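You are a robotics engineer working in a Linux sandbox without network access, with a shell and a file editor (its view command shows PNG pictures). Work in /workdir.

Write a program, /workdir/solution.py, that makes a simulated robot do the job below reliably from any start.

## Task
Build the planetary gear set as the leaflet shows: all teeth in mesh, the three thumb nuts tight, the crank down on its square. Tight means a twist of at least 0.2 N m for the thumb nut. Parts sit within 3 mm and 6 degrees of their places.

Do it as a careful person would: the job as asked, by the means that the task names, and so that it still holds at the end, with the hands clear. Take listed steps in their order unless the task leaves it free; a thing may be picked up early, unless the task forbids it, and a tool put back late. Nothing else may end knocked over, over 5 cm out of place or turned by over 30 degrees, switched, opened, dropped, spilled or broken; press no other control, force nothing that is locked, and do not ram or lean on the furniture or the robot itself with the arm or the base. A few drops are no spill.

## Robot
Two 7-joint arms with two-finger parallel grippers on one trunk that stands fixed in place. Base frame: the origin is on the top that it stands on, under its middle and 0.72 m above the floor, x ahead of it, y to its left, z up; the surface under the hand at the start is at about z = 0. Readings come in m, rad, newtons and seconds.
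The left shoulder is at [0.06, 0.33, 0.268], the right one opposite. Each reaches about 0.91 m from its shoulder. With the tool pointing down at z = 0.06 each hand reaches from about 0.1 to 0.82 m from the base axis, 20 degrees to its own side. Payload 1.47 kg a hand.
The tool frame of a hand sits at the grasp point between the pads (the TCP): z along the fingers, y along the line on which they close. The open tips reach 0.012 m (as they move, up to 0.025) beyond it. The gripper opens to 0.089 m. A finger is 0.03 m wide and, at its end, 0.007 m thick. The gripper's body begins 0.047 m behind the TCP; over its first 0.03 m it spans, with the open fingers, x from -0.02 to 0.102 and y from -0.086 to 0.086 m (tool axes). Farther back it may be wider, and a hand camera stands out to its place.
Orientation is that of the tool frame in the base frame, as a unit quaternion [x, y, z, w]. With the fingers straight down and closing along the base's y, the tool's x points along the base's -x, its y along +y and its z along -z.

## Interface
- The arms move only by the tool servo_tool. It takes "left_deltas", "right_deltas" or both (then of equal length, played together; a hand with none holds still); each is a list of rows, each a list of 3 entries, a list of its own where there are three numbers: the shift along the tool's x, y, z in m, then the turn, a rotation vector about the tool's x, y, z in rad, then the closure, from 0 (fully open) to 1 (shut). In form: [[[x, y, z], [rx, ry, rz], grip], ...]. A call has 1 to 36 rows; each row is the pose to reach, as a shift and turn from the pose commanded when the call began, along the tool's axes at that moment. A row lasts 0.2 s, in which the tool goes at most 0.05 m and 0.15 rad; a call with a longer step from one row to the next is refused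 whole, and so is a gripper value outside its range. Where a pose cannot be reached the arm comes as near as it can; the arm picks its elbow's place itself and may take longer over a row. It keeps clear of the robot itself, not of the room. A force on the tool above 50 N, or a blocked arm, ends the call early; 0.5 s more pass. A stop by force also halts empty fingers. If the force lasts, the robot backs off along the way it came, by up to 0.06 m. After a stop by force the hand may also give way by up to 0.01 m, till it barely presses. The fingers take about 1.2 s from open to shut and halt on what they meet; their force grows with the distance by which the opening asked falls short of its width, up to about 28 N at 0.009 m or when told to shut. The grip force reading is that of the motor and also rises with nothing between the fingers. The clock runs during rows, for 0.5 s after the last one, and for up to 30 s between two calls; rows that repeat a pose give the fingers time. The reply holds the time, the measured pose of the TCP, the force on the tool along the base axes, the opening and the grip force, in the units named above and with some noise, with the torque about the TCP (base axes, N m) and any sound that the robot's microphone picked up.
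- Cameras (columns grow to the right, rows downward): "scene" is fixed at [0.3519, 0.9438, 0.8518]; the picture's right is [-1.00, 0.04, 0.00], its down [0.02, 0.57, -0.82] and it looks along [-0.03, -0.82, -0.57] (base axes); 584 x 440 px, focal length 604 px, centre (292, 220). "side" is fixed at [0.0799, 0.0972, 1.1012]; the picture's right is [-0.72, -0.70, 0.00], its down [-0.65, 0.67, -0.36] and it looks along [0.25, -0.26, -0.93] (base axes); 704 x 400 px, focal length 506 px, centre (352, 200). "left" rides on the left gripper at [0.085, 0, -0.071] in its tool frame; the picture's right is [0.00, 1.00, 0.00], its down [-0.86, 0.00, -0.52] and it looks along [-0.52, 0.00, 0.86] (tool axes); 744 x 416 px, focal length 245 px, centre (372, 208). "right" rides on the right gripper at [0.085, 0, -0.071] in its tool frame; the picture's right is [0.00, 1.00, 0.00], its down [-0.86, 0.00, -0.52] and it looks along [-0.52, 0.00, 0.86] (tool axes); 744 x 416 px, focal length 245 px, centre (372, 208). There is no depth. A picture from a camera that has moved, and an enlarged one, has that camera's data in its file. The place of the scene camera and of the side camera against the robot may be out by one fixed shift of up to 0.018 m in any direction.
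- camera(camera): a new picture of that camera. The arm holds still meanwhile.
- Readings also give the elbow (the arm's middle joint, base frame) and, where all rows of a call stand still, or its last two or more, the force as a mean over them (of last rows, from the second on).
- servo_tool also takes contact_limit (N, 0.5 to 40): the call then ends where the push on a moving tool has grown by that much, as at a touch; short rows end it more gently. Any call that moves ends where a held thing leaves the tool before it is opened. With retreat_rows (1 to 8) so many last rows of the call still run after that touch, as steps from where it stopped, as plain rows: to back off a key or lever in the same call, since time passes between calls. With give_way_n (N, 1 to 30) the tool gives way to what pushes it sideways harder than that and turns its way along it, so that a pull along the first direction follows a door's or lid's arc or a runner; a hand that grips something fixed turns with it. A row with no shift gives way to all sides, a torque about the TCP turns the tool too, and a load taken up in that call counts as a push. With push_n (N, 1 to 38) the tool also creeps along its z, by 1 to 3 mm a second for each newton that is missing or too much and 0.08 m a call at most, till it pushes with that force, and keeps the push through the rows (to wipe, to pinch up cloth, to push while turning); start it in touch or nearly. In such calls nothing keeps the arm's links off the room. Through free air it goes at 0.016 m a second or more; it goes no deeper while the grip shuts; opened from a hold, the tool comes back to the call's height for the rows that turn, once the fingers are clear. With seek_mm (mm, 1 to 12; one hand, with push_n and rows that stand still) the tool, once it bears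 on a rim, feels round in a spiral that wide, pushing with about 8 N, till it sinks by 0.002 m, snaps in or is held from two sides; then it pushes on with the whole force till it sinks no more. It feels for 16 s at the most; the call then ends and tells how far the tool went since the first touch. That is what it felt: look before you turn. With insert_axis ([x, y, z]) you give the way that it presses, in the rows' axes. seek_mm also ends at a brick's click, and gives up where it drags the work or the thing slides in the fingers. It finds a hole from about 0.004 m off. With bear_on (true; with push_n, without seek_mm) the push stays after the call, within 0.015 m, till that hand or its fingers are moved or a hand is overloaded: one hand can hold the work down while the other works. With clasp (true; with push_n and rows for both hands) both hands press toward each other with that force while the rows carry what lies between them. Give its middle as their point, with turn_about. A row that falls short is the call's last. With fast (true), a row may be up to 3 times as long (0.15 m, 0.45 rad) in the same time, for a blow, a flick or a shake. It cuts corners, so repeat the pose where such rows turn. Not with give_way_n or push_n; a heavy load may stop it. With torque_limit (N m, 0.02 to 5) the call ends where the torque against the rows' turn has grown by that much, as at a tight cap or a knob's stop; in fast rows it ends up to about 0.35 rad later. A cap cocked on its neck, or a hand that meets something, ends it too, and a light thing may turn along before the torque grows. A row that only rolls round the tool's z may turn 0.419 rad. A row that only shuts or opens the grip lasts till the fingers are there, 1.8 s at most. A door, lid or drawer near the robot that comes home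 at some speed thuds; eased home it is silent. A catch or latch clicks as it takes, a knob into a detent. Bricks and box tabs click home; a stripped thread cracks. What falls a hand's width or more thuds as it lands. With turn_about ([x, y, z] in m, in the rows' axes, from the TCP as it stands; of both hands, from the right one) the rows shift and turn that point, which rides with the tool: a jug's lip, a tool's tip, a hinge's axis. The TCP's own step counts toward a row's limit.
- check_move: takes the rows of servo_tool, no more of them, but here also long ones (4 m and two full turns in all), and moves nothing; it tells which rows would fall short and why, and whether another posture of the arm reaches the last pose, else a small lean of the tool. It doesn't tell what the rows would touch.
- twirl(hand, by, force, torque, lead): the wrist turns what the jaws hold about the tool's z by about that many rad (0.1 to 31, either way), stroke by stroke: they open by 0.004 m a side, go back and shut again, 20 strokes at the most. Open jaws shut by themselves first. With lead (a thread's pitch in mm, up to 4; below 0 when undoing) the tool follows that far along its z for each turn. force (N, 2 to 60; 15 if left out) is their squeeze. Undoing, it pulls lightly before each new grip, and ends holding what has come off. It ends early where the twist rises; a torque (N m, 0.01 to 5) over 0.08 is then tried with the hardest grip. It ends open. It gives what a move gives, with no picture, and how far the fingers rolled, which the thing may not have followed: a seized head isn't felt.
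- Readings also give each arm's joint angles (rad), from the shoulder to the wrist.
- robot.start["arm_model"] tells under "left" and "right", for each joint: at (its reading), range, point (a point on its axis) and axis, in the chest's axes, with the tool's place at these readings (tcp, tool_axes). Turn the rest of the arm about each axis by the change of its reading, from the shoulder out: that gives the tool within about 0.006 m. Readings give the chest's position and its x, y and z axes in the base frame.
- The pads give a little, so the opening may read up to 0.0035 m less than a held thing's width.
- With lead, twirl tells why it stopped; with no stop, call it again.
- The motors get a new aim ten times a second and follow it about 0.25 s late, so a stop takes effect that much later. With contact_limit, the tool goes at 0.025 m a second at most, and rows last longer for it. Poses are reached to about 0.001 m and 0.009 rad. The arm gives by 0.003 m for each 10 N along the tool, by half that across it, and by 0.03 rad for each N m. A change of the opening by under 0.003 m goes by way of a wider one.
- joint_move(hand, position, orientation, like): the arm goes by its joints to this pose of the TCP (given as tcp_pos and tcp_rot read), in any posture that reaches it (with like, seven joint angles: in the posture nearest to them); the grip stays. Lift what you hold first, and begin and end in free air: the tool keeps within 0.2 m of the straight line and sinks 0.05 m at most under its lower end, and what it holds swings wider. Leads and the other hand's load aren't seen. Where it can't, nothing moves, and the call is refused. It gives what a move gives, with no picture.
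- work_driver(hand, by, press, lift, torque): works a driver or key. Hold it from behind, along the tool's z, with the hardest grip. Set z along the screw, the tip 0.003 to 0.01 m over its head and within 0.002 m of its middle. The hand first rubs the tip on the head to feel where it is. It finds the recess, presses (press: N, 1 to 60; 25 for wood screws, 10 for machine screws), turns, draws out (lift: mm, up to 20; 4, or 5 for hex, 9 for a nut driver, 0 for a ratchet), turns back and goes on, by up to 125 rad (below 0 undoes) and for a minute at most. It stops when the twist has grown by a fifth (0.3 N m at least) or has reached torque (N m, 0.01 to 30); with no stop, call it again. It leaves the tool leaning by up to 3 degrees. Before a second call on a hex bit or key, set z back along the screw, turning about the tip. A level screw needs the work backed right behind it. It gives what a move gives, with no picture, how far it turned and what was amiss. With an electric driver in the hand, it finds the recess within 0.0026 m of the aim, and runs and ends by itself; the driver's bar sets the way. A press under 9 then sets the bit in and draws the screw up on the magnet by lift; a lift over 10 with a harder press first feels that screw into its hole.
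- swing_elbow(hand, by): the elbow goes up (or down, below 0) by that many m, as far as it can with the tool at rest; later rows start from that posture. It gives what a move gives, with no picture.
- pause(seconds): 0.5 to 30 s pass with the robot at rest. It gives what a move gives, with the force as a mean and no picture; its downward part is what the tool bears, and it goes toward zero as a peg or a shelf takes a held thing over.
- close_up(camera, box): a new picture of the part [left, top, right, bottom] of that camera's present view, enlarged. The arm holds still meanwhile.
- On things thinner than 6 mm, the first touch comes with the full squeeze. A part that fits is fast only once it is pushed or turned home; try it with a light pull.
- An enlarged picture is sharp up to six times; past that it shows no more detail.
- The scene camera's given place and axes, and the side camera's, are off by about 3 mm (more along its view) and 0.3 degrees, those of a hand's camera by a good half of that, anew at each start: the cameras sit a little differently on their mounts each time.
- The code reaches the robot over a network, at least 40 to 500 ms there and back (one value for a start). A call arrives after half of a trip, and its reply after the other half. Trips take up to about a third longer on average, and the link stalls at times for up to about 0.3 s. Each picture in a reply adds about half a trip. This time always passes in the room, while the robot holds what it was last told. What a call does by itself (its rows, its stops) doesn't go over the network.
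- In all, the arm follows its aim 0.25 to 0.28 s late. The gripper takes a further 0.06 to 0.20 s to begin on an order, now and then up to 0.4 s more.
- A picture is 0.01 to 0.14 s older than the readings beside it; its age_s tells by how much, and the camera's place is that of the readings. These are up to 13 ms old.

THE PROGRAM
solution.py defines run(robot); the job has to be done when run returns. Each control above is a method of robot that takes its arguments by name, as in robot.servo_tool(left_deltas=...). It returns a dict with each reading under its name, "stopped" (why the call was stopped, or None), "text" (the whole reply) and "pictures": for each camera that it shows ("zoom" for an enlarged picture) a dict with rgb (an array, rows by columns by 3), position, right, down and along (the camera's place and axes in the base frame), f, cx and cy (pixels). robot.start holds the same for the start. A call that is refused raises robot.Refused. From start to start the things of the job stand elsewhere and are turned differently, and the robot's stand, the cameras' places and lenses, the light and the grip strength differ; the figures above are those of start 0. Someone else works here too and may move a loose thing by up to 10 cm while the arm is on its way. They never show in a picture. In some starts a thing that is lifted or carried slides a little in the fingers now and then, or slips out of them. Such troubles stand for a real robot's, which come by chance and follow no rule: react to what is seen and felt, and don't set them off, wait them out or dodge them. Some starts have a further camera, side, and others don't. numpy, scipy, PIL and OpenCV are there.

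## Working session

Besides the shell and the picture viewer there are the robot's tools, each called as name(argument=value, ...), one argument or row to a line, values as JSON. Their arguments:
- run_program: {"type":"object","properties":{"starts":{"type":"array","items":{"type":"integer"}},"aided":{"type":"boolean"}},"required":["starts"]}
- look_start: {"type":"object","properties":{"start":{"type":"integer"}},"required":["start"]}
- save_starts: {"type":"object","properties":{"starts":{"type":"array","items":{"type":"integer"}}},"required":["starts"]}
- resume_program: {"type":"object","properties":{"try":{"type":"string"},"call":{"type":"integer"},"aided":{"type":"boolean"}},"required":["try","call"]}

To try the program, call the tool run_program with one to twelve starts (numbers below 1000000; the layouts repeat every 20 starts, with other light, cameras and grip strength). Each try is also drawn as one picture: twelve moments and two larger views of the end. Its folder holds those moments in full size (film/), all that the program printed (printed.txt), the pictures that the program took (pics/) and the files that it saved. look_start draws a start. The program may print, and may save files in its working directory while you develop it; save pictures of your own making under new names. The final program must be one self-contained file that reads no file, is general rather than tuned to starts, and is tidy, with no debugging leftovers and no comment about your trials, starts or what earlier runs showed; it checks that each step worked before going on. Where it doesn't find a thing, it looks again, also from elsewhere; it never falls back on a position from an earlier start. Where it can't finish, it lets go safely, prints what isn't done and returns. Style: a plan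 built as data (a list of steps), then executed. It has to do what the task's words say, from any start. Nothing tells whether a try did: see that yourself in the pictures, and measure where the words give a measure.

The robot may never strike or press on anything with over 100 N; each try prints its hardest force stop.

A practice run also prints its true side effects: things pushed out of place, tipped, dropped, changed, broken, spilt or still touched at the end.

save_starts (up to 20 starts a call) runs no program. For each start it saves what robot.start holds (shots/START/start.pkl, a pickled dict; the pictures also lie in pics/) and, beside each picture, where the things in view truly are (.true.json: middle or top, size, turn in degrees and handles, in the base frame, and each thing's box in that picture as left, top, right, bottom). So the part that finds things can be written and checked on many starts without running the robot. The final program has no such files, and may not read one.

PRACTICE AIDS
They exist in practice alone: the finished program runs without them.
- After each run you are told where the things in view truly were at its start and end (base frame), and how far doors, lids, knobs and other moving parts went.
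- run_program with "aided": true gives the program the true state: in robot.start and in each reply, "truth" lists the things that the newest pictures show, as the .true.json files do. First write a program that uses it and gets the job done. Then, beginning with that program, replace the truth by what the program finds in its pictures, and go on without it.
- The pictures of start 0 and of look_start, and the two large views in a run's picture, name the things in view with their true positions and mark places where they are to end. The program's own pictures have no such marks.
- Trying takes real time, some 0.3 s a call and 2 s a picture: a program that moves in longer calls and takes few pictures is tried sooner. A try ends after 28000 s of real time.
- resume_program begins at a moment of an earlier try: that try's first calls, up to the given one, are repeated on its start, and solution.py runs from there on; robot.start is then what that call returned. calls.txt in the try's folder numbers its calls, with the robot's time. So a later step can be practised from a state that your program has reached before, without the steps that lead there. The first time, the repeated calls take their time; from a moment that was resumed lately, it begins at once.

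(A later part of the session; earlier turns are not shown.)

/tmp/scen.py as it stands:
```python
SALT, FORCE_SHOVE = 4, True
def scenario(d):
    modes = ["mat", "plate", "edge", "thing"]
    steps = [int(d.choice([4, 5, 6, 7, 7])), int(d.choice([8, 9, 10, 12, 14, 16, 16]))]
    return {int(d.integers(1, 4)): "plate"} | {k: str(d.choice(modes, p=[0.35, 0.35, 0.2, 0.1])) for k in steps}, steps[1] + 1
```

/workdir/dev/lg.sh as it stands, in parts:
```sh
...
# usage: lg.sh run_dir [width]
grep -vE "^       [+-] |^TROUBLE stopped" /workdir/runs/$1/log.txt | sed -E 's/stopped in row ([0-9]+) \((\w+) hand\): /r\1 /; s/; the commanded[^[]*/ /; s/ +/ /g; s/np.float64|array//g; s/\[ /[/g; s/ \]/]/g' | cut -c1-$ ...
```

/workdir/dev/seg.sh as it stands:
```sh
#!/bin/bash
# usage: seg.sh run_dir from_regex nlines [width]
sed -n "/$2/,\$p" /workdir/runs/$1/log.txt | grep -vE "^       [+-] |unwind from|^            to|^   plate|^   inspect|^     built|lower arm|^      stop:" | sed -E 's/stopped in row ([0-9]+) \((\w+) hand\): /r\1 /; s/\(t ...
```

run_program(
  starts=[403,409,410,411,412,413,415,416,417,418,419,407],
)

```text
start 403: the program ran to its end; ended at 1223 s after 483 calls; force stops 0; side effects: none; picture: runs/025_start403/film.png
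truly, at the start (base frame, m): flanged bush middle [0.34, 0.303, 0.018], turned -116.0 degrees; flanged bush middle [0.535, 0.017, 0.018], turned -74.0 degrees; flanged bush middle [0.282, 0.066, 0.018], turned -99.0 degrees; flanged bush middle [0.299, 0.125, 0.018], turned 92.0 degrees; sun gear middle [0.311, -0.242, 0.033], turned -105.0 degrees; planet gear middle [0.368, -0.446, 0.016], turned 109.0 degrees; planet gear middle [0.192, 0.127, 0.016], turned -82.0 degrees; planet gear middle [0.652, -0.32, 0.016], turned -101.0 degrees; ring gear middle [0.446, 0.173, 0.012], turned -82.0 degrees; gear bridge middle [0.44, -0.259, 0.008], turned -44.0 degrees; crank middle [0.132, -0.228, 0.025], turned 172.0 degrees; thumb nut middle [0.181, 0.05, 0.011], turned 78.0 degrees; thumb nut middle [0.269, -0.037, 0.011], turned 144.0 degrees; thumb nut middle [0.178, -0.111, 0.011], turned 109.0 degrees; gear set leaflet middle [0.668, -0.042, 0.133], turned -90.0 degrees; scrap tray middle [0.391, 0.435, 0.018], turned -90.0 degrees
truly, at the end (base frame, m): flanged bush middle [0.382, -0.082, 0.028], turned 159.0 degrees; flanged bush middle [0.454, -0.04, 0.028], turned -9.0 degrees; flanged bush middle [0.406, -0.04, 0.028], turned -69.0 degrees; flanged bush middle [0.383, 0.002, 0.028], turned 94.0 degrees; sun gear middle [0.406, -0.041, 0.046], turned -90.0 degrees; planet gear middle [0.382, -0.082, 0.029], turned -166.0 degrees; planet gear middle [0.454, -0.041, 0.029], turned -136.0 degrees; planet gear middle [0.382, 0.001, 0.029], turned 107.0 degrees; ring gear middle [0.406, -0.04, 0.022], turned -100.0 degrees; gear bridge middle [0.399, -0.029, 0.054], turned 30.0 degrees; crank middle [0.406, -0.037, 0.088], turned 90.0 degrees; thumb nut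 middle [0.454, -0.04, 0.063], turned -6.0 degrees; thumb nut middle [0.382, 0.002, 0.063], turned -150.0 degrees; thumb nut middle [0.382, -0.082, 0.063], turned 71.0 degrees; lower arm middle [0.311, -0.709, 0.067], turned -90.0 degrees; arm turret middle [0.186, -0.701, 0.028], turned -90.0 degrees
The gear set is built.

start 409: the program ran to its end; ended at 1562 s after 551 calls; force stops 0; side effects: none; picture: runs/025_start409/film.png
truly, at the start (base frame, m): flanged bush middle [0.281, 0.293, 0.018], turned -62.0 degrees; flanged bush middle [0.265, 0.017, 0.018], turned -93.0 degrees; flanged bush middle [0.169, 0.351, 0.018], turned 64.0 degrees; flanged bush middle [0.202, 0.205, 0.018], turned -3.0 degrees; sun gear middle [0.324, -0.114, 0.033], turned -26.0 degrees; planet gear middle [0.259, -0.261, 0.016], turned -90.0 degrees; planet gear middle [0.655, -0.244, 0.016], turned 39.0 degrees; planet gear middle [0.175, -0.036, 0.016], turned -57.0 degrees; ring gear middle [0.407, 0.27, 0.012], turned -88.0 degrees; gear bridge middle [0.481, -0.119, 0.008], turned -64.0 degrees; crank middle [0.389, -0.293, 0.025], turned -114.0 degrees; thumb nut middle [0.399, 0.401, 0.011], turned 161.0 degrees; thumb nut middle [0.534, 0.088, 0.011], turned 117.0 degrees; thumb nut middle [0.207, -0.119, 0.011], turned 141.0 degrees; gear set leaflet middle [0.67, 0.05, 0.133], turned -91.0 degrees; scrap tray middle [0.391, 0.535, 0.018], turned -90.0 degrees
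truly, at the end (base frame, m): flanged bush middle [0.454, 0.06, 0.028], turned -77.0 degrees; flanged bush middle [0.406, 0.061, 0.028], turned -48.0 degrees; flanged bush middle [0.382, 0.018, 0.028], turned -38.0 degrees; flanged bush middle [0.382, 0.101, 0.028], turned 20.0 degrees; sun gear middle [0.406, 0.061, 0.046], turned 0.0 degrees; planet gear middle [0.453, 0.061, 0.029], turned -13.0 degrees; planet gear middle [0.382, 0.018, 0.029], turned 138.0 degrees; planet gear middle [0.382, 0.101, 0.029], turned -42.0 degrees; ring gear middle [0.405, 0.061, 0.022], turned -108.0 degrees; gear bridge middle [0.417, 0.06, 0.054], turned -90.0 degrees; crank middle [0.406, 0.057, 0.088], turned -90.0 degrees; thumb nut middle [0.382, 0.102, 0.063], turned 81.0 degrees; thumb nut middle [0.454, 0.06, 0.063], turned 158.0 degrees; thumb nut middle [0.382, 0.019, 0.063], turned 90.0 degrees; new module middle [0.266, 0.565, 0.016], turned -90.0 degrees; gear set leaflet middle [0.67, 0.05, 0.133], turned -91.0 degrees
bridge on the studs: the bridge is no longer there
The gear set is built.

start 410: the program ran to its end; ended at 2398 s after 901 calls; force stops 0; side effects: none; picture: runs/025_start410/film.png
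truly, at the start (base frame, m): flanged bush middle [0.215, 0.394, 0.018], turned 90.0 degrees; flanged bush middle [0.424, 0.08, 0.018], turned 152.0 degrees; flanged bush middle [0.076, 0.026, 0.018], turned -13.0 degrees; flanged bush middle [0.151, 0.155, 0.018], turned -96.0 degrees; sun gear middle [0.079, -0.088, 0.033], turned -124.0 degrees; planet gear middle [0.094, -0.183, 0.016], turned 2.0 degrees; planet gear middle [0.256, -0.277, 0.016], turned -90.0 degrees; planet gear middle [0.48, -0.345, 0.016], turned -171.0 degrees; ring gear middle [0.314, 0.236, 0.012], turned -83.0 degrees; gear bridge middle [0.411, -0.169, 0.008], turned -60.0 degrees; crank middle [0.292, -0.189, 0.025], turned 46.0 degrees; thumb nut middle [0.198, -0.102, 0.011], turned -52.0 degrees; thumb nut middle [0.188, -0.196, 0.011], turned 117.0 degrees; thumb nut middle [0.413, -0.057, 0.011], turned -175.0 degrees; gear set leaflet middle [0.565, 0.01, 0.133], turned -90.0 degrees
truly, at the end (base frame, m): flanged bush middle [0.282, -0.031, 0.028], turned 54.0 degrees; flanged bush middle [0.282, 0.052, 0.028], turned 129.0 degrees; flanged bush middle [0.306, 0.01, 0.028], turned -8.0 degrees; flanged bush middle [0.354, 0.01, 0.028], turned -143.0 degrees; sun gear middle [0.306, 0.01, 0.046], turned -99.0 degrees; planet gear middle [0.354, 0.011, 0.029], turned 85.0 degrees; planet gear middle [0.282, 0.051, 0.029], turned -62.0 degrees; planet gear middle [0.282, -0.031, 0.029], turned -97.0 degrees; ring gear middle [0.305, 0.011, 0.022], turned -107.0 degrees; gear bridge middle [0.319, 0.011, 0.054], turned -90.0 degrees; crank middle [0.306, 0.014, 0.088], turned 81.0 degrees; thumb nut middle [0.354, 0.01, 0.063], turned -109.0 degrees; thumb nut middle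 [0.282, -0.031, 0.063], turned 69.0 degrees; thumb nut middle [0.282, 0.052, 0.063], turned 178.0 degrees; lower arm middle [0.211, -0.659, 0.067], turned -90.0 degrees; gear set leaflet middle [0.565, 0.01, 0.133], turned -90.0 degrees
bush on the middle pin: stopped in row 1 (left hand): the held thing left the tool; the commanded pose is now the measured one
bush on the middle pin: the bush did not come down on the mat
bush on stud 2: stopped in row 8 (right hand): the held thing left the tool; the commanded pose is now the measured one
bush on stud 2: stopped in row 6 (right hand): the held thing left the tool; the commanded pose is now the measured one
planet gear 1 in mesh: stopped in row 7 (left hand): the held thing left the tool; the commanded pose is now the measured one
The gear set is built.

start 411: the program ran to its end; ended at 1470 s after 536 calls; force stops 0; side effects: none; picture: runs/025_start411/film.png
truly, at the start (base frame, m): flanged bush middle [0.142, 0.133, 0.018], turned -16.0 degrees; flanged bush middle [0.208, -0.01, 0.018], turned 87.0 degrees; flanged bush middle [0.099, 0.037, 0.018], turned -14.0 degrees; flanged bush middle [0.138, 0.199, 0.018], turned -35.0 degrees; sun gear middle [0.246, -0.109, 0.033], turned -22.0 degrees; planet gear middle [0.208, -0.229, 0.016], turned -60.0 degrees; planet gear middle [0.347, -0.324, 0.016], turned 48.0 degrees; planet gear middle [0.487, -0.205, 0.016], turned -136.0 degrees; ring gear middle [0.374, 0.202, 0.012], turned 104.0 degrees; gear bridge middle [0.586, -0.379, 0.008], turned -3.0 degrees; crank middle [0.453, -0.425, 0.025], turned -90.0 degrees; thumb nut middle [0.236, 0.134, 0.011], turned 97.0 degrees; thumb nut middle [0.145, -0.124, 0.011], turned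 -34.0 degrees; thumb nut middle [0.202, 0.04, 0.011], turned 5.0 degrees; gear set leaflet middle [0.665, -0.04, 0.133], turned -90.0 degrees
truly, at the end (base frame, m): flanged bush middle [0.382, 0.002, 0.028], turned -8.0 degrees; flanged bush middle [0.454, -0.039, 0.028], turned -142.0 degrees; flanged bush middle [0.406, -0.04, 0.028], turned 21.0 degrees; flanged bush middle [0.382, -0.082, 0.028], turned -83.0 degrees; sun gear middle [0.406, -0.04, 0.046], turned -29.0 degrees; planet gear middle [0.381, -0.082, 0.029], turned -74.0 degrees; planet gear middle [0.454, -0.04, 0.029], turned 42.0 degrees; planet gear middle [0.382, 0.002, 0.029], turned -45.0 degrees; ring gear middle [0.406, -0.041, 0.022], turned 59.0 degrees; gear bridge middle [0.399, -0.029, 0.054], turned 30.0 degrees; crank middle [0.41, -0.042, 0.088], turned -29.0 degrees; thumb nut middle [0.382, 0.002, 0.063], turned 110.0 degrees; thumb nut middle [0.382, -0.081, 0.063], turned -84.0 degrees; thumb nut middle [0.454, -0.04, 0.063], turned -75.0 degrees; gear set leaflet middle [0.665, -0.04, 0.133], turned -90.0 degrees
The gear set is built.

start 412: the program ran to its end; ended at 1552 s after 661 calls; force stops 0; side effects: none; picture: runs/025_start412/film.png
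truly, at the start (base frame, m): flanged bush middle [0.239, -0.069, 0.018], turned 60.0 degrees; flanged bush middle [0.115, 0.062, 0.018], turned -54.0 degrees; flanged bush middle [0.136, -0.122, 0.018], turned 67.0 degrees; flanged bush middle [0.278, -0.173, 0.018], turned 156.0 degrees; sun gear middle [0.347, -0.352, 0.033], turned -82.0 degrees; planet gear middle [0.235, -0.323, 0.016], turned -38.0 degrees; planet gear middle [0.247, -0.422, 0.016], turned -127.0 degrees; planet gear middle [0.207, -0.179, 0.016], turned 85.0 degrees; ring gear middle [0.431, 0.075, 0.012], turned -102.0 degrees; gear bridge middle [0.468, -0.346, 0.008], turned -38.0 degrees; crank middle [0.453, -0.476, 0.025], turned -160.0 degrees; thumb nut middle [0.16, 0.151, 0.011], turned -169.0 degrees; thumb nut middle [0.19, -0.005, 0.011], turned -138.0 degrees; thumb nut middle [0.369, -0.543, 0.011], turned -58.0 degrees; gear set leaflet middle [0.665, -0.14, 0.133], turned -90.0 degrees; lower arm middle [0.311, -0.809, 0.067], turned -90.0 degrees
truly, at the end (base frame, m): flanged bush middle [0.382, -0.181, 0.028], turned 12.0 degrees; flanged bush middle [0.407, -0.14, 0.028], turned 104.0 degrees; sun gear middle [0.407, -0.14, 0.046], turned -45.0 degrees; planet gear middle [0.381, -0.099, 0.029], turned 8.0 degrees; planet gear middle [0.381, -0.181, 0.029], turned -68.0 degrees; planet gear middle [0.454, -0.139, 0.029], turned -177.0 degrees; ring gear middle [0.408, -0.141, 0.022], turned -171.0 degrees; gear bridge middle [0.401, -0.13, 0.054], turned 30.0 degrees; crank middle [0.404, -0.137, 0.088], turned 137.0 degrees; thumb nut middle [0.382, -0.098, 0.063], turned -160.0 degrees; thumb nut middle [0.454, -0.14, 0.063], turned 142.0 degrees; thumb nut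 middle [0.382, -0.181, 0.063], turned -7.0 degrees; gear set leaflet middle [0.665, -0.14, 0.133], turned -90.0 degrees
ring gear in mesh: the ring gear is not in its place
crank down on the square: stopped in row 9 (right hand): the held thing left the tool; the commanded pose is now the measured one
The gear set is built.

start 413: the program ran to its end; ended at 1181 s after 488 calls; force stops 0; side effects: none; picture: runs/025_start413/film.png
truly, at the start (base frame, m): flanged bush middle [0.261, 0.074, 0.018], turned -177.0 degrees; flanged bush middle [0.273, -0.04, 0.018], turned -24.0 degrees; flanged bush middle [0.303, 0.302, 0.018], turned 126.0 degrees; flanged bush middle [0.524, -0.043, 0.018], turned 110.0 degrees; sun gear middle [0.165, -0.034, 0.033], turned -40.0 degrees; planet gear middle [0.344, -0.45, 0.016], turned -156.0 degrees; planet gear middle [0.264, -0.36, 0.016], turned -178.0 degrees; planet gear middle [0.416, -0.23, 0.016], turned 143.0 degrees; ring gear middle [0.426, 0.179, 0.012], turned -88.0 degrees; gear bridge middle [0.189, -0.171, 0.008], turned 49.0 degrees; crank middle [0.559, -0.377, 0.025], turned 43.0 degrees; thumb nut middle [0.119, 0.23, 0.011], turned 152.0 degrees; thumb nut middle [0.057, 0.069, 0.011], turned -59.0 degrees; thumb nut middle [0.249, 0.123, 0.011], turned -83.0 degrees; gear set leaflet middle [0.663, -0.106, 0.133], turned -92.0 degrees; lower arm middle [0.311, -0.709, 0.067], turned -90.0 degrees
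truly, at the end (base frame, m): flanged bush middle [0.382, 0.001, 0.028], turned -172.0 degrees; flanged bush middle [0.454, -0.04, 0.028], turned -10.0 degrees; flanged bush middle [0.382, -0.082, 0.028], turned 36.0 degrees; flanged bush middle [0.406, -0.04, 0.028], turned -129.0 degrees; sun gear middle [0.406, -0.04, 0.046], turned -14.0 degrees; planet gear middle [0.382, 0.001, 0.029], turned 0.0 degrees; planet gear middle [0.382, -0.081, 0.029], turned -92.0 degrees; planet gear middle [0.454, -0.04, 0.029], turned 149.0 degrees; ring gear middle [0.406, -0.039, 0.022], turned -55.0 degrees; gear bridge middle [0.399, -0.03, 0.054], turned 30.0 degrees; crank middle [0.402, -0.039, 0.088], turned 166.0 degrees; thumb nut middle [0.382, -0.082, 0.063], turned 70.0 degrees; thumb nut middle [0.382, 0.002, 0.063], turned -53.0 degrees; thumb nut middle [0.454, -0.04, 0.063], turned -74.0 degrees; gear set leaflet middle [0.663, -0.106, 0.133], turned -92.0 degrees
The gear set is built.

start 415: the program ran to its end; ended at 1238 s after 473 calls; force stops 0; side effects: none; picture: runs/025_start415/film.png
truly, at the start (base frame, m): flanged bush middle [0.162, 0.248, 0.018], turned -69.0 degrees; flanged bush middle [0.179, -0.056, 0.018], turned 110.0 degrees; flanged bush middle [0.485, 0.079, 0.018], turned -20.0 degrees; flanged bush middle [0.332, 0.372, 0.018], turned 94.0 degrees; sun gear middle [0.253, -0.374, 0.033], turned 158.0 degrees; planet gear middle [0.255, -0.161, 0.016], turned 176.0 degrees; planet gear middle [0.194, -0.251, 0.016], turned 74.0 degrees; planet gear middle [0.372, -0.314, 0.016], turned 78.0 degrees; ring gear middle [0.337, 0.241, 0.012], turned -93.0 degrees; gear bridge middle [0.461, -0.169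, 0.008], turned -60.0 degrees; crank middle [0.524, -0.319, 0.025], turned 63.0 degrees; thumb nut middle [0.109, -0.056, 0.011], turned -105.0 degrees; thumb nut middle [0.351, -0.163, 0.011], turned 146.0 degrees; thumb nut middle [0.197, 0.044, 0.011], turned -157.0 degrees; gear set leaflet middle [0.615, 0.01, 0.133], turned -90.0 degrees
truly, at the end (base frame, m): flanged bush middle [0.332, -0.032, 0.028], turned -159.0 degrees; flanged bush middle [0.356, 0.01, 0.028], turned 113.0 degrees; flanged bush middle [0.404, 0.01, 0.028], turned 38.0 degrees; sun gear middle [0.356, 0.01, 0.046], turned -136.0 degrees; planet gear middle [0.332, 0.052, 0.029], turned -89.0 degrees; planet gear middle [0.332, -0.031, 0.029], turned -62.0 degrees; planet gear middle [0.403, 0.01, 0.029], turned 91.0 degrees; ring gear middle [0.356, 0.01, 0.022], turned -85.0 degrees; gear bridge middle [0.368, 0.01, 0.054], turned -90.0 degrees; crank middle [0.358, 0.013, 0.088], turned 44.0 degrees; thumb nut middle [0.332, -0.032, 0.063], turned -96.0 degrees; thumb nut middle [0.404, 0.01, 0.063], turned 108.0 degrees; thumb nut middle [0.332, 0.052, 0.063], turned -151.0 degrees; gear set leaflet middle [0.615, 0.01, 0.133], turned -90.0 degrees
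The gear set is built.

start 416: the program ran to its end; ended at 1748 s after 725 calls; force stops 0; side effects: none; picture: runs/025_start416/film.png
truly, at the start (base frame, m): flanged bush middle [0.271, 0.272, 0.018], turned -13.0 degrees; flanged bush middle [0.25, 0.189, 0.018], turned -21.0 degrees; flanged bush middle [0.262, 0.081, 0.018], turned 91.0 degrees; flanged bush middle [0.265, 0.133, 0.018], turned -132.0 degrees; sun gear middle [0.226, -0.243, 0.033], turned -131.0 degrees; planet gear middle [0.252, -0.405, 0.016], turned 21.0 degrees; planet gear middle [0.15, -0.106, 0.016], turned -133.0 degrees; planet gear middle [0.515, -0.389, 0.016], turned -6.0 degrees; ring gear middle [0.449, 0.187, 0.012], turned -89.0 degrees; gear bridge middle [0.439, -0.245, 0.008], turned 70.0 degrees; crank middle [0.357, -0.416, 0.025], turned 73.0 degrees; thumb nut middle [0.229, -0.065, 0.011], turned 24.0 degrees; thumb nut middle [0.174, -0.027, 0.011], turned -47.0 degrees; thumb nut middle [0.523, 0.03, 0.011], turned 90.0 degrees; gear set leaflet middle [0.661, -0.019, 0.133], turned -91.0 degrees; scrap tray middle [0.391, 0.435, 0.018], turned -90.0 degrees
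truly, at the end (base frame, m): flanged bush middle [0.382, -0.082, 0.028], turned -43.0 degrees; flanged bush middle [0.382, 0.002, 0.028], turned -12.0 degrees; flanged bush middle [0.454, -0.04, 0.028], turned 107.0 degrees; flanged bush middle [0.406, -0.04, 0.028], turned -102.0 degrees; sun gear middle [0.406, -0.04, 0.046], turned -105.0 degrees; planet gear middle [0.383, 0.001, 0.029], turned 149.0 degrees; planet gear middle [0.453, -0.04, 0.029], turned -60.0 degrees; planet gear middle [0.382, -0.081, 0.029], turned 59.0 degrees; ring gear middle [0.405, -0.039, 0.022], turned -75.0 degrees; gear bridge middle [0.401, -0.05, 0.054], turned 150.0 degrees; crank middle [0.407, -0.035, 0.088], turned 75.0 degrees; thumb nut middle [0.454, -0.04, 0.063], turned -42.0 degrees; thumb nut middle [0.382, -0.081, 0.063], turned -101.0 degrees; thumb nut middle [0.382, 0.002, 0.063], turned 68.0 degrees; gear set leaflet middle [0.661, -0.019, 0.133], turned -91.0 degrees
crank down on the square: stopped in row 14 (right hand): the held thing left the tool; the commanded pose is now the measured one
crank down on the square: stopped in row 16 (right hand): the held thing left the tool; the commanded pose is now the measured one
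crank down on the square: no hand could get at the crank
The gear set is built.

start 417: the program ran to its end; ended at 1234 s after 473 calls; force stops 0; side effects: none; picture: runs/025_start417/film.png
truly, at the start (base frame, m): flanged bush middle [0.107, -0.076, 0.018], turned 14.0 degrees; flanged bush middle [0.12, 0.024, 0.018], turned -7.0 degrees; flanged bush middle [0.197, -0.11, 0.018], turned 80.0 degrees; flanged bush middle [0.121, 0.227, 0.018], turned -49.0 degrees; sun gear middle [0.195, -0.263, 0.033], turned -155.0 degrees; planet gear middle [0.239, -0.464, 0.016], turned 134.0 degrees; planet gear middle [0.257, -0.355, 0.016], turned -7.0 degrees; planet gear middle [0.333, -0.486, 0.016], turned -169.0 degrees; ring gear middle [0.446, 0.109, 0.012], turned -105.0 degrees; gear bridge middle [0.5, -0.331, 0.008], turned -65.0 degrees; crank middle [0.479, -0.463, 0.025], turned 150.0 degrees; thumb nut middle [0.511, -0.033, 0.011], turned -60.0 degrees; thumb nut middle [0.281, 0.0, 0.011], turned -174.0 degrees; thumb nut middle [0.18, 0.026, 0.011], turned -33.0 degrees; gear set leaflet middle [0.665, -0.14, 0.133], turned -90.0 degrees; lower arm middle [0.311, -0.809, 0.067], turned -90.0 degrees
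truly, at the end (base frame, m): flanged bush middle [0.382, -0.098, 0.028], turned 43.0 degrees; flanged bush middle [0.453, -0.14, 0.028], turned 21.0 degrees; flanged bush middle [0.406, -0.14, 0.028], turned 95.0 degrees; flanged bush middle [0.382, -0.182, 0.028], turned -66.0 degrees; sun gear middle [0.406, -0.14, 0.046], turned -136.0 degrees; planet gear middle [0.453, -0.14, 0.029], turned 153.0 degrees; planet gear middle [0.382, -0.182, 0.029], turned 60.0 degrees; planet gear middle [0.381, -0.098, 0.029], turned 0.0 degrees; ring gear middle [0.406, -0.139, 0.022], turned -114.0 degrees; gear bridge middle [0.418, -0.139, 0.054], turned -90.0 degrees; crank middle [0.402, -0.142, 0.088], turned -136.0 degrees; thumb nut middle [0.382, -0.182, 0.063], turned -78.0 degrees; thumb nut middle [0.454, -0.14, 0.063], turned 133.0 degrees; thumb nut middle [0.382, -0.098, 0.063], turned -23.0 degrees; gear set leaflet middle [0.665, -0.14, 0.133], turned -90.0 degrees
The gear set is built.

start 418: the program ran to its end; ended at 2681 s after 1339 calls; force stops 0; side effects: none; picture: runs/025_start418/film.png
truly, at the start (base frame, m): flanged bush middle [0.166, -0.028, 0.018], turned -179.0 degrees; flanged bush middle [0.198, 0.056, 0.018], turned -168.0 degrees; flanged bush middle [0.257, 0.022, 0.018], turned 155.0 degrees; flanged bush middle [0.233, 0.102, 0.018], turned 8.0 degrees; sun gear middle [0.137, -0.142, 0.033], turned -44.0 degrees; planet gear middle [0.454, -0.566, 0.016], turned 174.0 degrees; planet gear middle [0.232, -0.386, 0.016], turned 59.0 degrees; planet gear middle [0.344, -0.349, 0.016], turned 172.0 degrees; ring gear middle [0.386, 0.08, 0.012], turned -90.0 degrees; gear bridge middle [0.498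, -0.331, 0.008], turned -55.0 degrees; crank middle [0.34, -0.479, 0.025], turned 71.0 degrees; thumb nut middle [0.083, -0.249, 0.011], turned 171.0 degrees; thumb nut middle [0.334, -0.286, 0.011], turned 172.0 degrees; thumb nut middle [0.222, -0.132, 0.011], turned 70.0 degrees; gear set leaflet middle [0.594, -0.015, 0.133], turned -88.0 degrees; lower arm middle [0.261, -0.809, 0.067], turned -90.0 degrees
truly, at the end (base frame, m): flanged bush middle [0.332, -0.098, 0.028], turned -172.0 degrees; flanged bush middle [0.404, -0.14, 0.028], turned -98.0 degrees; flanged bush middle [0.356, -0.14, 0.028], turned 155.0 degrees; flanged bush middle [0.332, -0.182, 0.028], turned -22.0 degrees; sun gear middle [0.356, -0.14, 0.046], turned -16.0 degrees; planet gear middle [0.405, -0.14, 0.029], turned -146.0 degrees; planet gear middle [0.332, -0.182, 0.029], turned 123.0 degrees; planet gear middle [0.332, -0.099, 0.029], turned -87.0 degrees; ring gear middle [0.356, -0.14, 0.022], turned -54.0 degrees; gear bridge middle [0.35, -0.13, 0.054], turned 30.0 degrees; crank middle [0.34, -0.479, 0.025], turned 71.0 degrees; thumb nut middle [0.083, -0.265, 0.011], turned 114.0 degrees; thumb nut middle [0.404, -0.14, 0.063], turned 124.0 degrees; thumb nut middle [0.332, -0.098, 0.063], turned 7.0 degrees; gear set leaflet middle [0.594, -0.015, 0.133], turned -88.0 degrees
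thumb nut on stud 3: stopped in row 4 (right hand): the held thing left the tool; the commanded pose is now the measured one
thumb nut on stud 3: the jaws missed the thumb nut
thumb nut on stud 3: no hand could get at the thumb nut
thumb nut on stud 3: the arm fell short
thumb nut on stud 3: no hand could get at the thumb nut
thumb nut on stud 3: no thumb nut was found
thumb nut on stud 3: no thumb nut was found
thumb nut on stud 3: no thumb nut was found
thumb nut on stud 3: no thumb nut was found
thumb nut on stud 3: no thumb nut was found
Stopped: 10 tries have failed. Not done: thumb nut on stud 3, thumb nut 3 tight, crank down on the square.

start 419: the program ran to its end; ended at 1223 s after 462 calls; force stops 0; side effects: none; picture: runs/025_start419/film.png
truly, at the start (base frame, m): flanged bush middle [0.288, 0.028, 0.018], turned -85.0 degrees; flanged bush middle [0.456, 0.024, 0.018], turned 175.0 degrees; flanged bush middle [0.273, 0.086, 0.018], turned -35.0 degrees; flanged bush middle [0.244, 0.166, 0.018], turned 179.0 degrees; sun gear middle [0.419, -0.284, 0.033], turned -23.0 degrees; planet gear middle [0.253, -0.125, 0.016], turned 171.0 degrees; planet gear middle [0.314, -0.252, 0.016], turned -96.0 degrees; planet gear middle [0.5, -0.234, 0.016], turned -6.0 degrees; ring gear middle [0.417, 0.171, 0.012], turned -21.0 degrees; gear bridge middle [0.332, -0.5, 0.008], turned -153.0 degrees; crank middle [0.504, -0.415, 0.025], turned -116.0 degrees; thumb nut middle [0.206, 0.019, 0.011], turned 91.0 degrees; thumb nut middle [0.156, -0.096, 0.011], turned -165.0 degrees; thumb nut middle [0.155, 0.044, 0.011], turned 83.0 degrees; gear set leaflet middle [0.655, -0.098, 0.133], turned -90.0 degrees
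truly, at the end (base frame, m): flanged bush middle [0.406, -0.09, 0.028], turned -81.0 degrees; flanged bush middle [0.382, -0.049, 0.028], turned 173.0 degrees; flanged bush middle [0.454, -0.09, 0.028], turned -6.0 degrees; flanged bush middle [0.382, -0.131, 0.028], turned 135.0 degrees; sun gear middle [0.406, -0.09, 0.046], turned 0.0 degrees; planet gear middle [0.455, -0.089, 0.029], turned 106.0 degrees; planet gear middle [0.383, -0.131, 0.029], turned -71.0 degrees; planet gear middle [0.383, -0.049, 0.029], turned 45.0 degrees; ring gear middle [0.407, -0.089, 0.022], turned 1.0 degrees; gear bridge middle [0.418, -0.091, 0.054], turned -90.0 degrees; crank middle [0.406, -0.094, 0.088], turned -91.0 degrees; thumb nut middle [0.454, -0.09, 0.063], turned -34.0 degrees; thumb nut middle [0.382, -0.132, 0.063], turned 142.0 degrees; thumb nut middle [0.382, -0.048, 0.063], turned 88.0 degrees; gear set leaflet middle [0.655, -0.098, 0.133], turned -90.0 degrees
The gear set is built.

start 407: the program ran to its end; ended at 1306 s after 481 calls; force stops 0; side effects: none; picture: runs/025_start407/film.png
truly, at the start (base frame, m): flanged bush middle [0.241, -0.054, 0.018], turned 159.0 degrees; flanged bush middle [0.236, 0.238, 0.018], turned 124.0 degrees; flanged bush middle [0.28, -0.171, 0.018], turned 149.0 degrees; flanged bush middle [0.158, -0.085, 0.018], turned 151.0 degrees; sun gear middle [0.371, -0.281, 0.033], turned 146.0 degrees; planet gear middle [0.229, -0.273, 0.016], turned 81.0 degrees; planet gear middle [0.134, -0.217, 0.016], turned 125.0 degrees; planet gear middle [0.411, -0.522, 0.016], turned -176.0 degrees; ring gear middle [0.421, 0.101, 0.012], turned 9.0 degrees; gear bridge middle [0.512, -0.319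, 0.008], turned -60.0 degrees; crank middle [0.69, -0.442, 0.025], turned -140.0 degrees; thumb nut middle [0.265, 0.027, 0.011], turned -71.0 degrees; thumb nut middle [0.299, -0.312, 0.011], turned -147.0 degrees; thumb nut middle [0.384, -0.4, 0.011], turned -40.0 degrees; lower arm middle [0.311, -0.809, 0.067], turned -90.0 degrees; arm turret middle [0.186, -0.801, 0.028], turned -90.0 degrees
truly, at the end (base frame, m): flanged bush middle [0.406, -0.14, 0.028], turned -141.0 degrees; flanged bush middle [0.454, -0.139, 0.028], turned 172.0 degrees; sun gear middle [0.406, -0.14, 0.046], turned 162.0 degrees; planet gear middle [0.383, -0.182, 0.029], turned 37.0 degrees; planet gear middle [0.382, -0.098, 0.029], turned -179.0 degrees; planet gear middle [0.454, -0.139, 0.029], turned -148.0 degrees; ring gear middle [0.408, -0.14, 0.022], turned -33.0 degrees; gear bridge middle [0.418, -0.139, 0.054], turned -90.0 degrees; crank middle [0.405, -0.145, 0.088], turned -108.0 degrees; thumb nut middle [0.454, -0.14, 0.063], turned -45.0 degrees; thumb nut middle [0.382, -0.098, 0.063], turned -153.0 degrees; thumb nut middle [0.382, -0.181, 0.063], turned 1.0 degrees; gear set leaflet middle [0.67, -0.159, 0.133], turned -90.0 degrees
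thumb nut on stud 1: the jaws missed the thumb nut
The gear set is built.
```

```bash
cd /workdir; grep -c LEANT runs/025_start*/log.txt | grep -v ":0"; dev/seg.sh 025_start418 "STEP thumb nut on stud 3" 110 175 | grep -vE "^(left|right)_|^chest|^ check" | head -48
```

```text
STEP thumb nut on stud 3 868.7
 approach right [83.7 -240.8 39.3 -33.2 8.9 -105.] 3.9 25 18 [0]
 seen [82.2 -250.3 0. 0. 0. 0.0] 0.7 [(([82., -250., 0., 0.]), (0.28))]
 close [82.6 -249.9 0. 0. 0. 0.0] [0.4 0.3 -0.0] 0.8 208
 gripped [-0.1 0.2 6.8 0.0 0.0 0.0] 22.9 [-0.1, -0.5, 2.5] 28.0
TROUBLE r4 the held thing left the tool [87.6 -231.7 51.2 -33.0 8.9 -104.9] 0.1
 stock []
 approach left [88.1 -244.9 35.5 -58.1 15.5 75.] 5.8 25 18 [0]
 seen [84.9 -259.4 -0. 0. 0. 0.0] 0.8 [(([85., -259., 0., 0.]), (0.4))]
 close [84.9 -259.7 -0. 0. 0. 0.0] [-0.0 -0.3 0.0] 0.7 173
 gripped [0.2 -0.1 9.9 0.0 -0.1 0.0] 0.1 [0.2, 1.0, 0.3] 18.7
TROUBLE the jaws missed the thumb nut 949.3 [91.5 -236. 40.3 -57.9 15.5 75.0] 0.1
 stock []
TROUBLE no hand could get at the thumb nut 1044.1 [412.6 259.5 350.5 -0.3 -0.0 168.5] 0.0
 stock ['thumb nut']
 located thumb nut [370.4 -184.5 47.9 -81.1 19.1 150.5] 83.3 0.2 561 1.754
 guess thumb nut [355.0 -98.6 19.2 82.5 55.2 29.5] 1.653
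 located thumb nut [371.9 -184.6 49.4 -66.9 24.9 144.7] 71.4 0.1 577 1.823
 guess thumb nut [88.1 -260.7 25.0 102.4 -96.1 32.6] 2.193
 stock ['thumb nut']
 located thumb nut [368.6 -185.9 38.1 -54.0 -8.7 -67.3] 54.7 0.1 550 1.666
 guess thumb nut [363.7 -102.3 0.6 12.6 -3.8 2.6] 3.329
 located thumb nut [361.6 -102.8 49.8 33.5 100.5 -45.7] 105.9 0.2 653 1.765
 guess thumb nut [376.7 -163.3 12.1 38.3 -73.4 109.5] 2.975
 located thumb nut [374.2 -114.3 52.9 -116.9 -36.2 -17.4] 122.4 0.1 724 1.718
 guess thumb nut [86.5 -264.1 21.9 72.3 -123.5 98.0] 4.158
 approach left [86.1 -251.6 35.5 -58.1 15.5 75.] 8.4 25 18 [0]
 seen [82.4 -265.6 -0. 0. 0. 0.0] 0.8 [(([82., -266., 0., 0.]), (0.05))]
 close [82.4 -265.8 -0. 0. 0. 0.0] [0.0 -0.1 -0.0] 0.7 173
 fell short [0.2 0.3 -17.3 0.3 -0.1 0.0] [1.496, 0.459, -0.068, 2.25, 2.56, 0.681, -2.8] clock: 1247.2
TROUBLE the arm fell short 1247.2 [90.7 -236.1 44.4 -58.3 15.2 75.1] 42.5
 stock ['thumb nut']
 located thumb nut [378.3 -177.6 40.5 -0.9 -52.9 -60.1] 52.9 0.1 587 1.727
 guess thumb nut [368.5 -98.2 21.2 47.2 -86.2 112.4] 1.731
 located thumb nut [370.7 -185.5 46.7 -76.2 33.7 139.2] 83.3 0.1 589 1.706
 guess thumb nut [381.6 -171.5 12.2 -77.5 -29.5 50.6] 1.412
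 located thumb nut [380.9 -173.4 46.6 16.0 -67.7 35.6] 69.5 0.1 559 1.665
 guess thumb nut [89.5 -261.5 27.4 94.8 -111.9 -124.9] 1.547
 stock ['thumb nut']
 located thumb nut [374.0 -104.7 34.9 -11.9 -15.8 -134.4] 19.8 0.2 500 1.754
 guess thumb nut [367.4 -109.3 5.7 -33.1 -25.1 -116.6] 3.371
 located thumb nut [374.6 -110.8 36.1 -27.0 -17.3 90.8] 32.1 0.1 542 1.856
 guess thumb nut [377.5 -172.5 15. -89.5 -45.3 79.1] 2.804
 located thumb nut [365.3 -97.1 44.0 51.1 44.8 -90.0] 68.0 0.1 521 1.764
 guess thumb nut [72.9 -261.0 12. 52.0 68.5 98.9] 3.584
TROUBLE no hand could get at the thumb nut 1490.8 [409.3 -258.6 349.3 0.1 0.1 -168.2] 0.0
 stock ['thumb nut']
 located thumb nut [376.3 -172.2 53.6 8.8 -113.9 166.8] 114.2 0.1 625 1.692
```

```bash
cd /workdir && for s in runs/025_start*; do echo -n "${s#*start}: "; grep -E "^   (lies|drawn)" $s/log.txt | sed -E 's/ +/ /g; s/\[ /[/g' | awk '$1=="lies"{printf "L(%s,%s;%s) ", $2,$3,$(NF-1)} $1=="drawn"{printf "D "}' | tr -d '['; echo -n " later: "; grep -E "built ring" $s/log.txt | sed -E 's/ +/ /g; s/\[ /[/' | awk 'NR==1||NR==4||NR==7||NR==8{printf "(%s,%s) ", $4,$5}' | tr -d '['; echo; done;  sed -n '/STEP ring/,/STEP bridge/p' runs/025_start412/log.txt | grep -vE "^       [+-] |unwind|^            to|plate|built" | sed -E 's/ +/ /g' | cut -c1-140 | head -34
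```

```text
403: L(-0.46,-0.11;0.761)  later: (-0.24,-0.6) (-0.12,-0.69) (-0.46,0.05) (-0.3,0.28) 
407: L(0.62,-1.11;0.616) D L(1.6,0.02;0.758)  later: (1.35,0.04) (1.67,0.14) (1.45,0.27) (1.6,0.5) 
409: L(-0.86,-1.5;0.691) D L(1.58,0.82;0.759) D L(-0.61,0.39;0.713)  later: (-0.88,1.17) (-0.93,0.8) (-0.56,1.37) (-0.92,0.14) 
410: L(-1.79,-1.85;0.696) D L(-1.12,0.84;0.555)  later: (-1.7,1.17) (-1.36,0.73) (-1.15,1.08) (-1.41,1.5) 
411: L(0.34,-0.63;0.618)  later: (-0.06,-1.15) (0.28,-1.59) (0.05,-0.7) (-0.29,-0.9) 
412: L(3.96,0.17;0.686) D L(1.53,-1.43;0.596) D L(0.72,-0.88;0.758)  later: (1.27,-1.03) (1.24,-1.45) (1.31,-0.85) (1.21,-0.6) 
413: L(0.14,-0.05;0.477) L(0.32,0.03;0.419) L(-0.48,0.29;0.624)  later: (-0.28,0.87) (0.42,0.18) (0.21,0.42) (-0.79,0.79) 
415: L(0.08,-0.33;0.706)  later: (-0.67,0.12) (-0.18,-0.43) (-0.41,-0.06) (-0.53,0.32) 
416: L(-0.64,0.45;0.66)  later: (-1.08,0.45) (-0.94,0.37) (-1.09,1.12) (-1.24,0.7) 
417: L(-1.12,0.56;0.76) D L(-0.06,0.75;0.673)  later: (-0.87,1.24) (-0.27,0.69) (-0.49,1.31) (-0.42,1.3) 
418: L(1.57,1.26;0.567) D L(-0.14,0.43;0.717)  later: (-0.24,-0.09) (-0.18,0.49) 
419: L(1.28,1.16;0.662) D L(1.23,0.73;0.71)  later: (1.11,0.72) (1.24,0.2) (1.16,0.91) (1.09,0.19) 
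STEP ring gear in mesh 448.6
 approach right [ 366.51 122.68 28.9 0. 0. -126.53] 0.25 18 18 [0]
 seen [430.21 74.4 0. 0. 0. 8.2 ] 0.74 [(array([430., 74., 0., 0.]), np.float64(0.32))]
 close [430.25 74.53 0. 0. 0. 8.26] [0.04 0.13 1.03] 0.664 1051
 gripped [ 0.21 1.01 -0.8 0.11 -0.04 -0.34] 18.1 [-0.4, -0.1, 0.5] 27.4
 in hand? [-0.29 0.58 -1.37] [ 0.25 0.41 -0.24] 0.189 770
 in hand [-2.79 0.17 0.82] [-0.44 -0.63 1.36] 0.358 749
 down [-0.56 -0.11 19.32] [0.8, -1.6, -0.5] [-0.02, 0.01, 0.02] 18.1
 worked None [ -0.87 0.86 11.71 0.15 -0.23 -65.14]
 down [-0.35 0.82 1.5 ] [0.2, -0.8, 1.2] [0.07, -0.05, 0.0] 18.1
 inspect ring gear [ 2.63 -0.24 -1.41 9.24] 0.305 940
 inspect ring gear [ 0.9 -0.06 1.19 25.82] 0.227 1128
 inspect ring gear [ 1.48 -0.46 -2.92 -6.42] 0.251 952
 inspect ring gear [ 0.3 1. 3.41 -15.17] 0.235 1171
TROUBLE the ring gear is not in its place 512.1 [ 405.5 -138.8 160. 0.19 0.18 -40.24] 88.8
 inspect ring gear [ 3.84 0.28 -0.68 -8.19] 0.65 1010
STEP ring gear in the middle 522.2
 lies [3.96 0.17 0.24] 0.686 1028
 drawn [ 331.84 -145.81 38.94 0. 0. -85.45] [ 0.37 0.6 1.46 0.24 -0.09 -0.09] [8.9, -7.8, 10.7] 18.2
 lies [ 1.53 -1.43 -11.8 ] 0.596 976
 drawn [ 451.11 -206.58 39.46 0. 0. -146.11] [ 0.04 0.28 0.54 -0.08 0.14 -0.17] [3.6, -0.6, -2.4] 18.2
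 lies [ 0.72 -0.88 -7.58] 0.758 1027
STEP bridge on the studs 561.5
```

```bash
cd /workdir && ls src && wc -l src/* && ls runs | tail -30 && cat dev/build.sh
```

```text
a_head.py
b_shape.py
c_parts.py
d_view.py
e_find.py
f_hand.py
g_plan.py
h_bench.py
i_arms.py
j_pick.py
k_build.py
   94 src/a_head.py
  140 src/b_shape.py
  178 src/c_parts.py
  155 src/d_view.py
  233 src/e_find.py
  226 src/f_hand.py
   69 src/g_plan.py
  125 src/h_bench.py
  176 src/i_arms.py
  295 src/j_pick.py
  257 src/k_build.py
 1948 total
023_start14
023_start15
023_start16
023_start17
023_start8
023_start9
024_start300
024_start301
024_start302
024_start304
024_start305
024_start306
024_start307
024_start308
024_start310
024_start311
024_start314
024_start319
025_start403
025_start407
025_start409
025_start410
025_start411
025_start412
025_start413
025_start415
025_start416
025_start417
025_start418
025_start419
#!/bin/bash
# usage: build.sh final|dev|harness
cd /workdir
case $1 in
 final) cat src/*.py | grep -v '#DEV$' | ./py -c "
import sys,re
s=sys.stdin.read()
s=re.sub(r'\n*(\n# -{20,})', r'\n\n\1', s)
sys.stdout.write(s.rstrip()+'\n')" > solution.py;;
 dev) cat src/*.py > solution.py;;
 harness) cat src/*.py dev/inject.py /tmp/scen.py > solution.py;;
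esac
```

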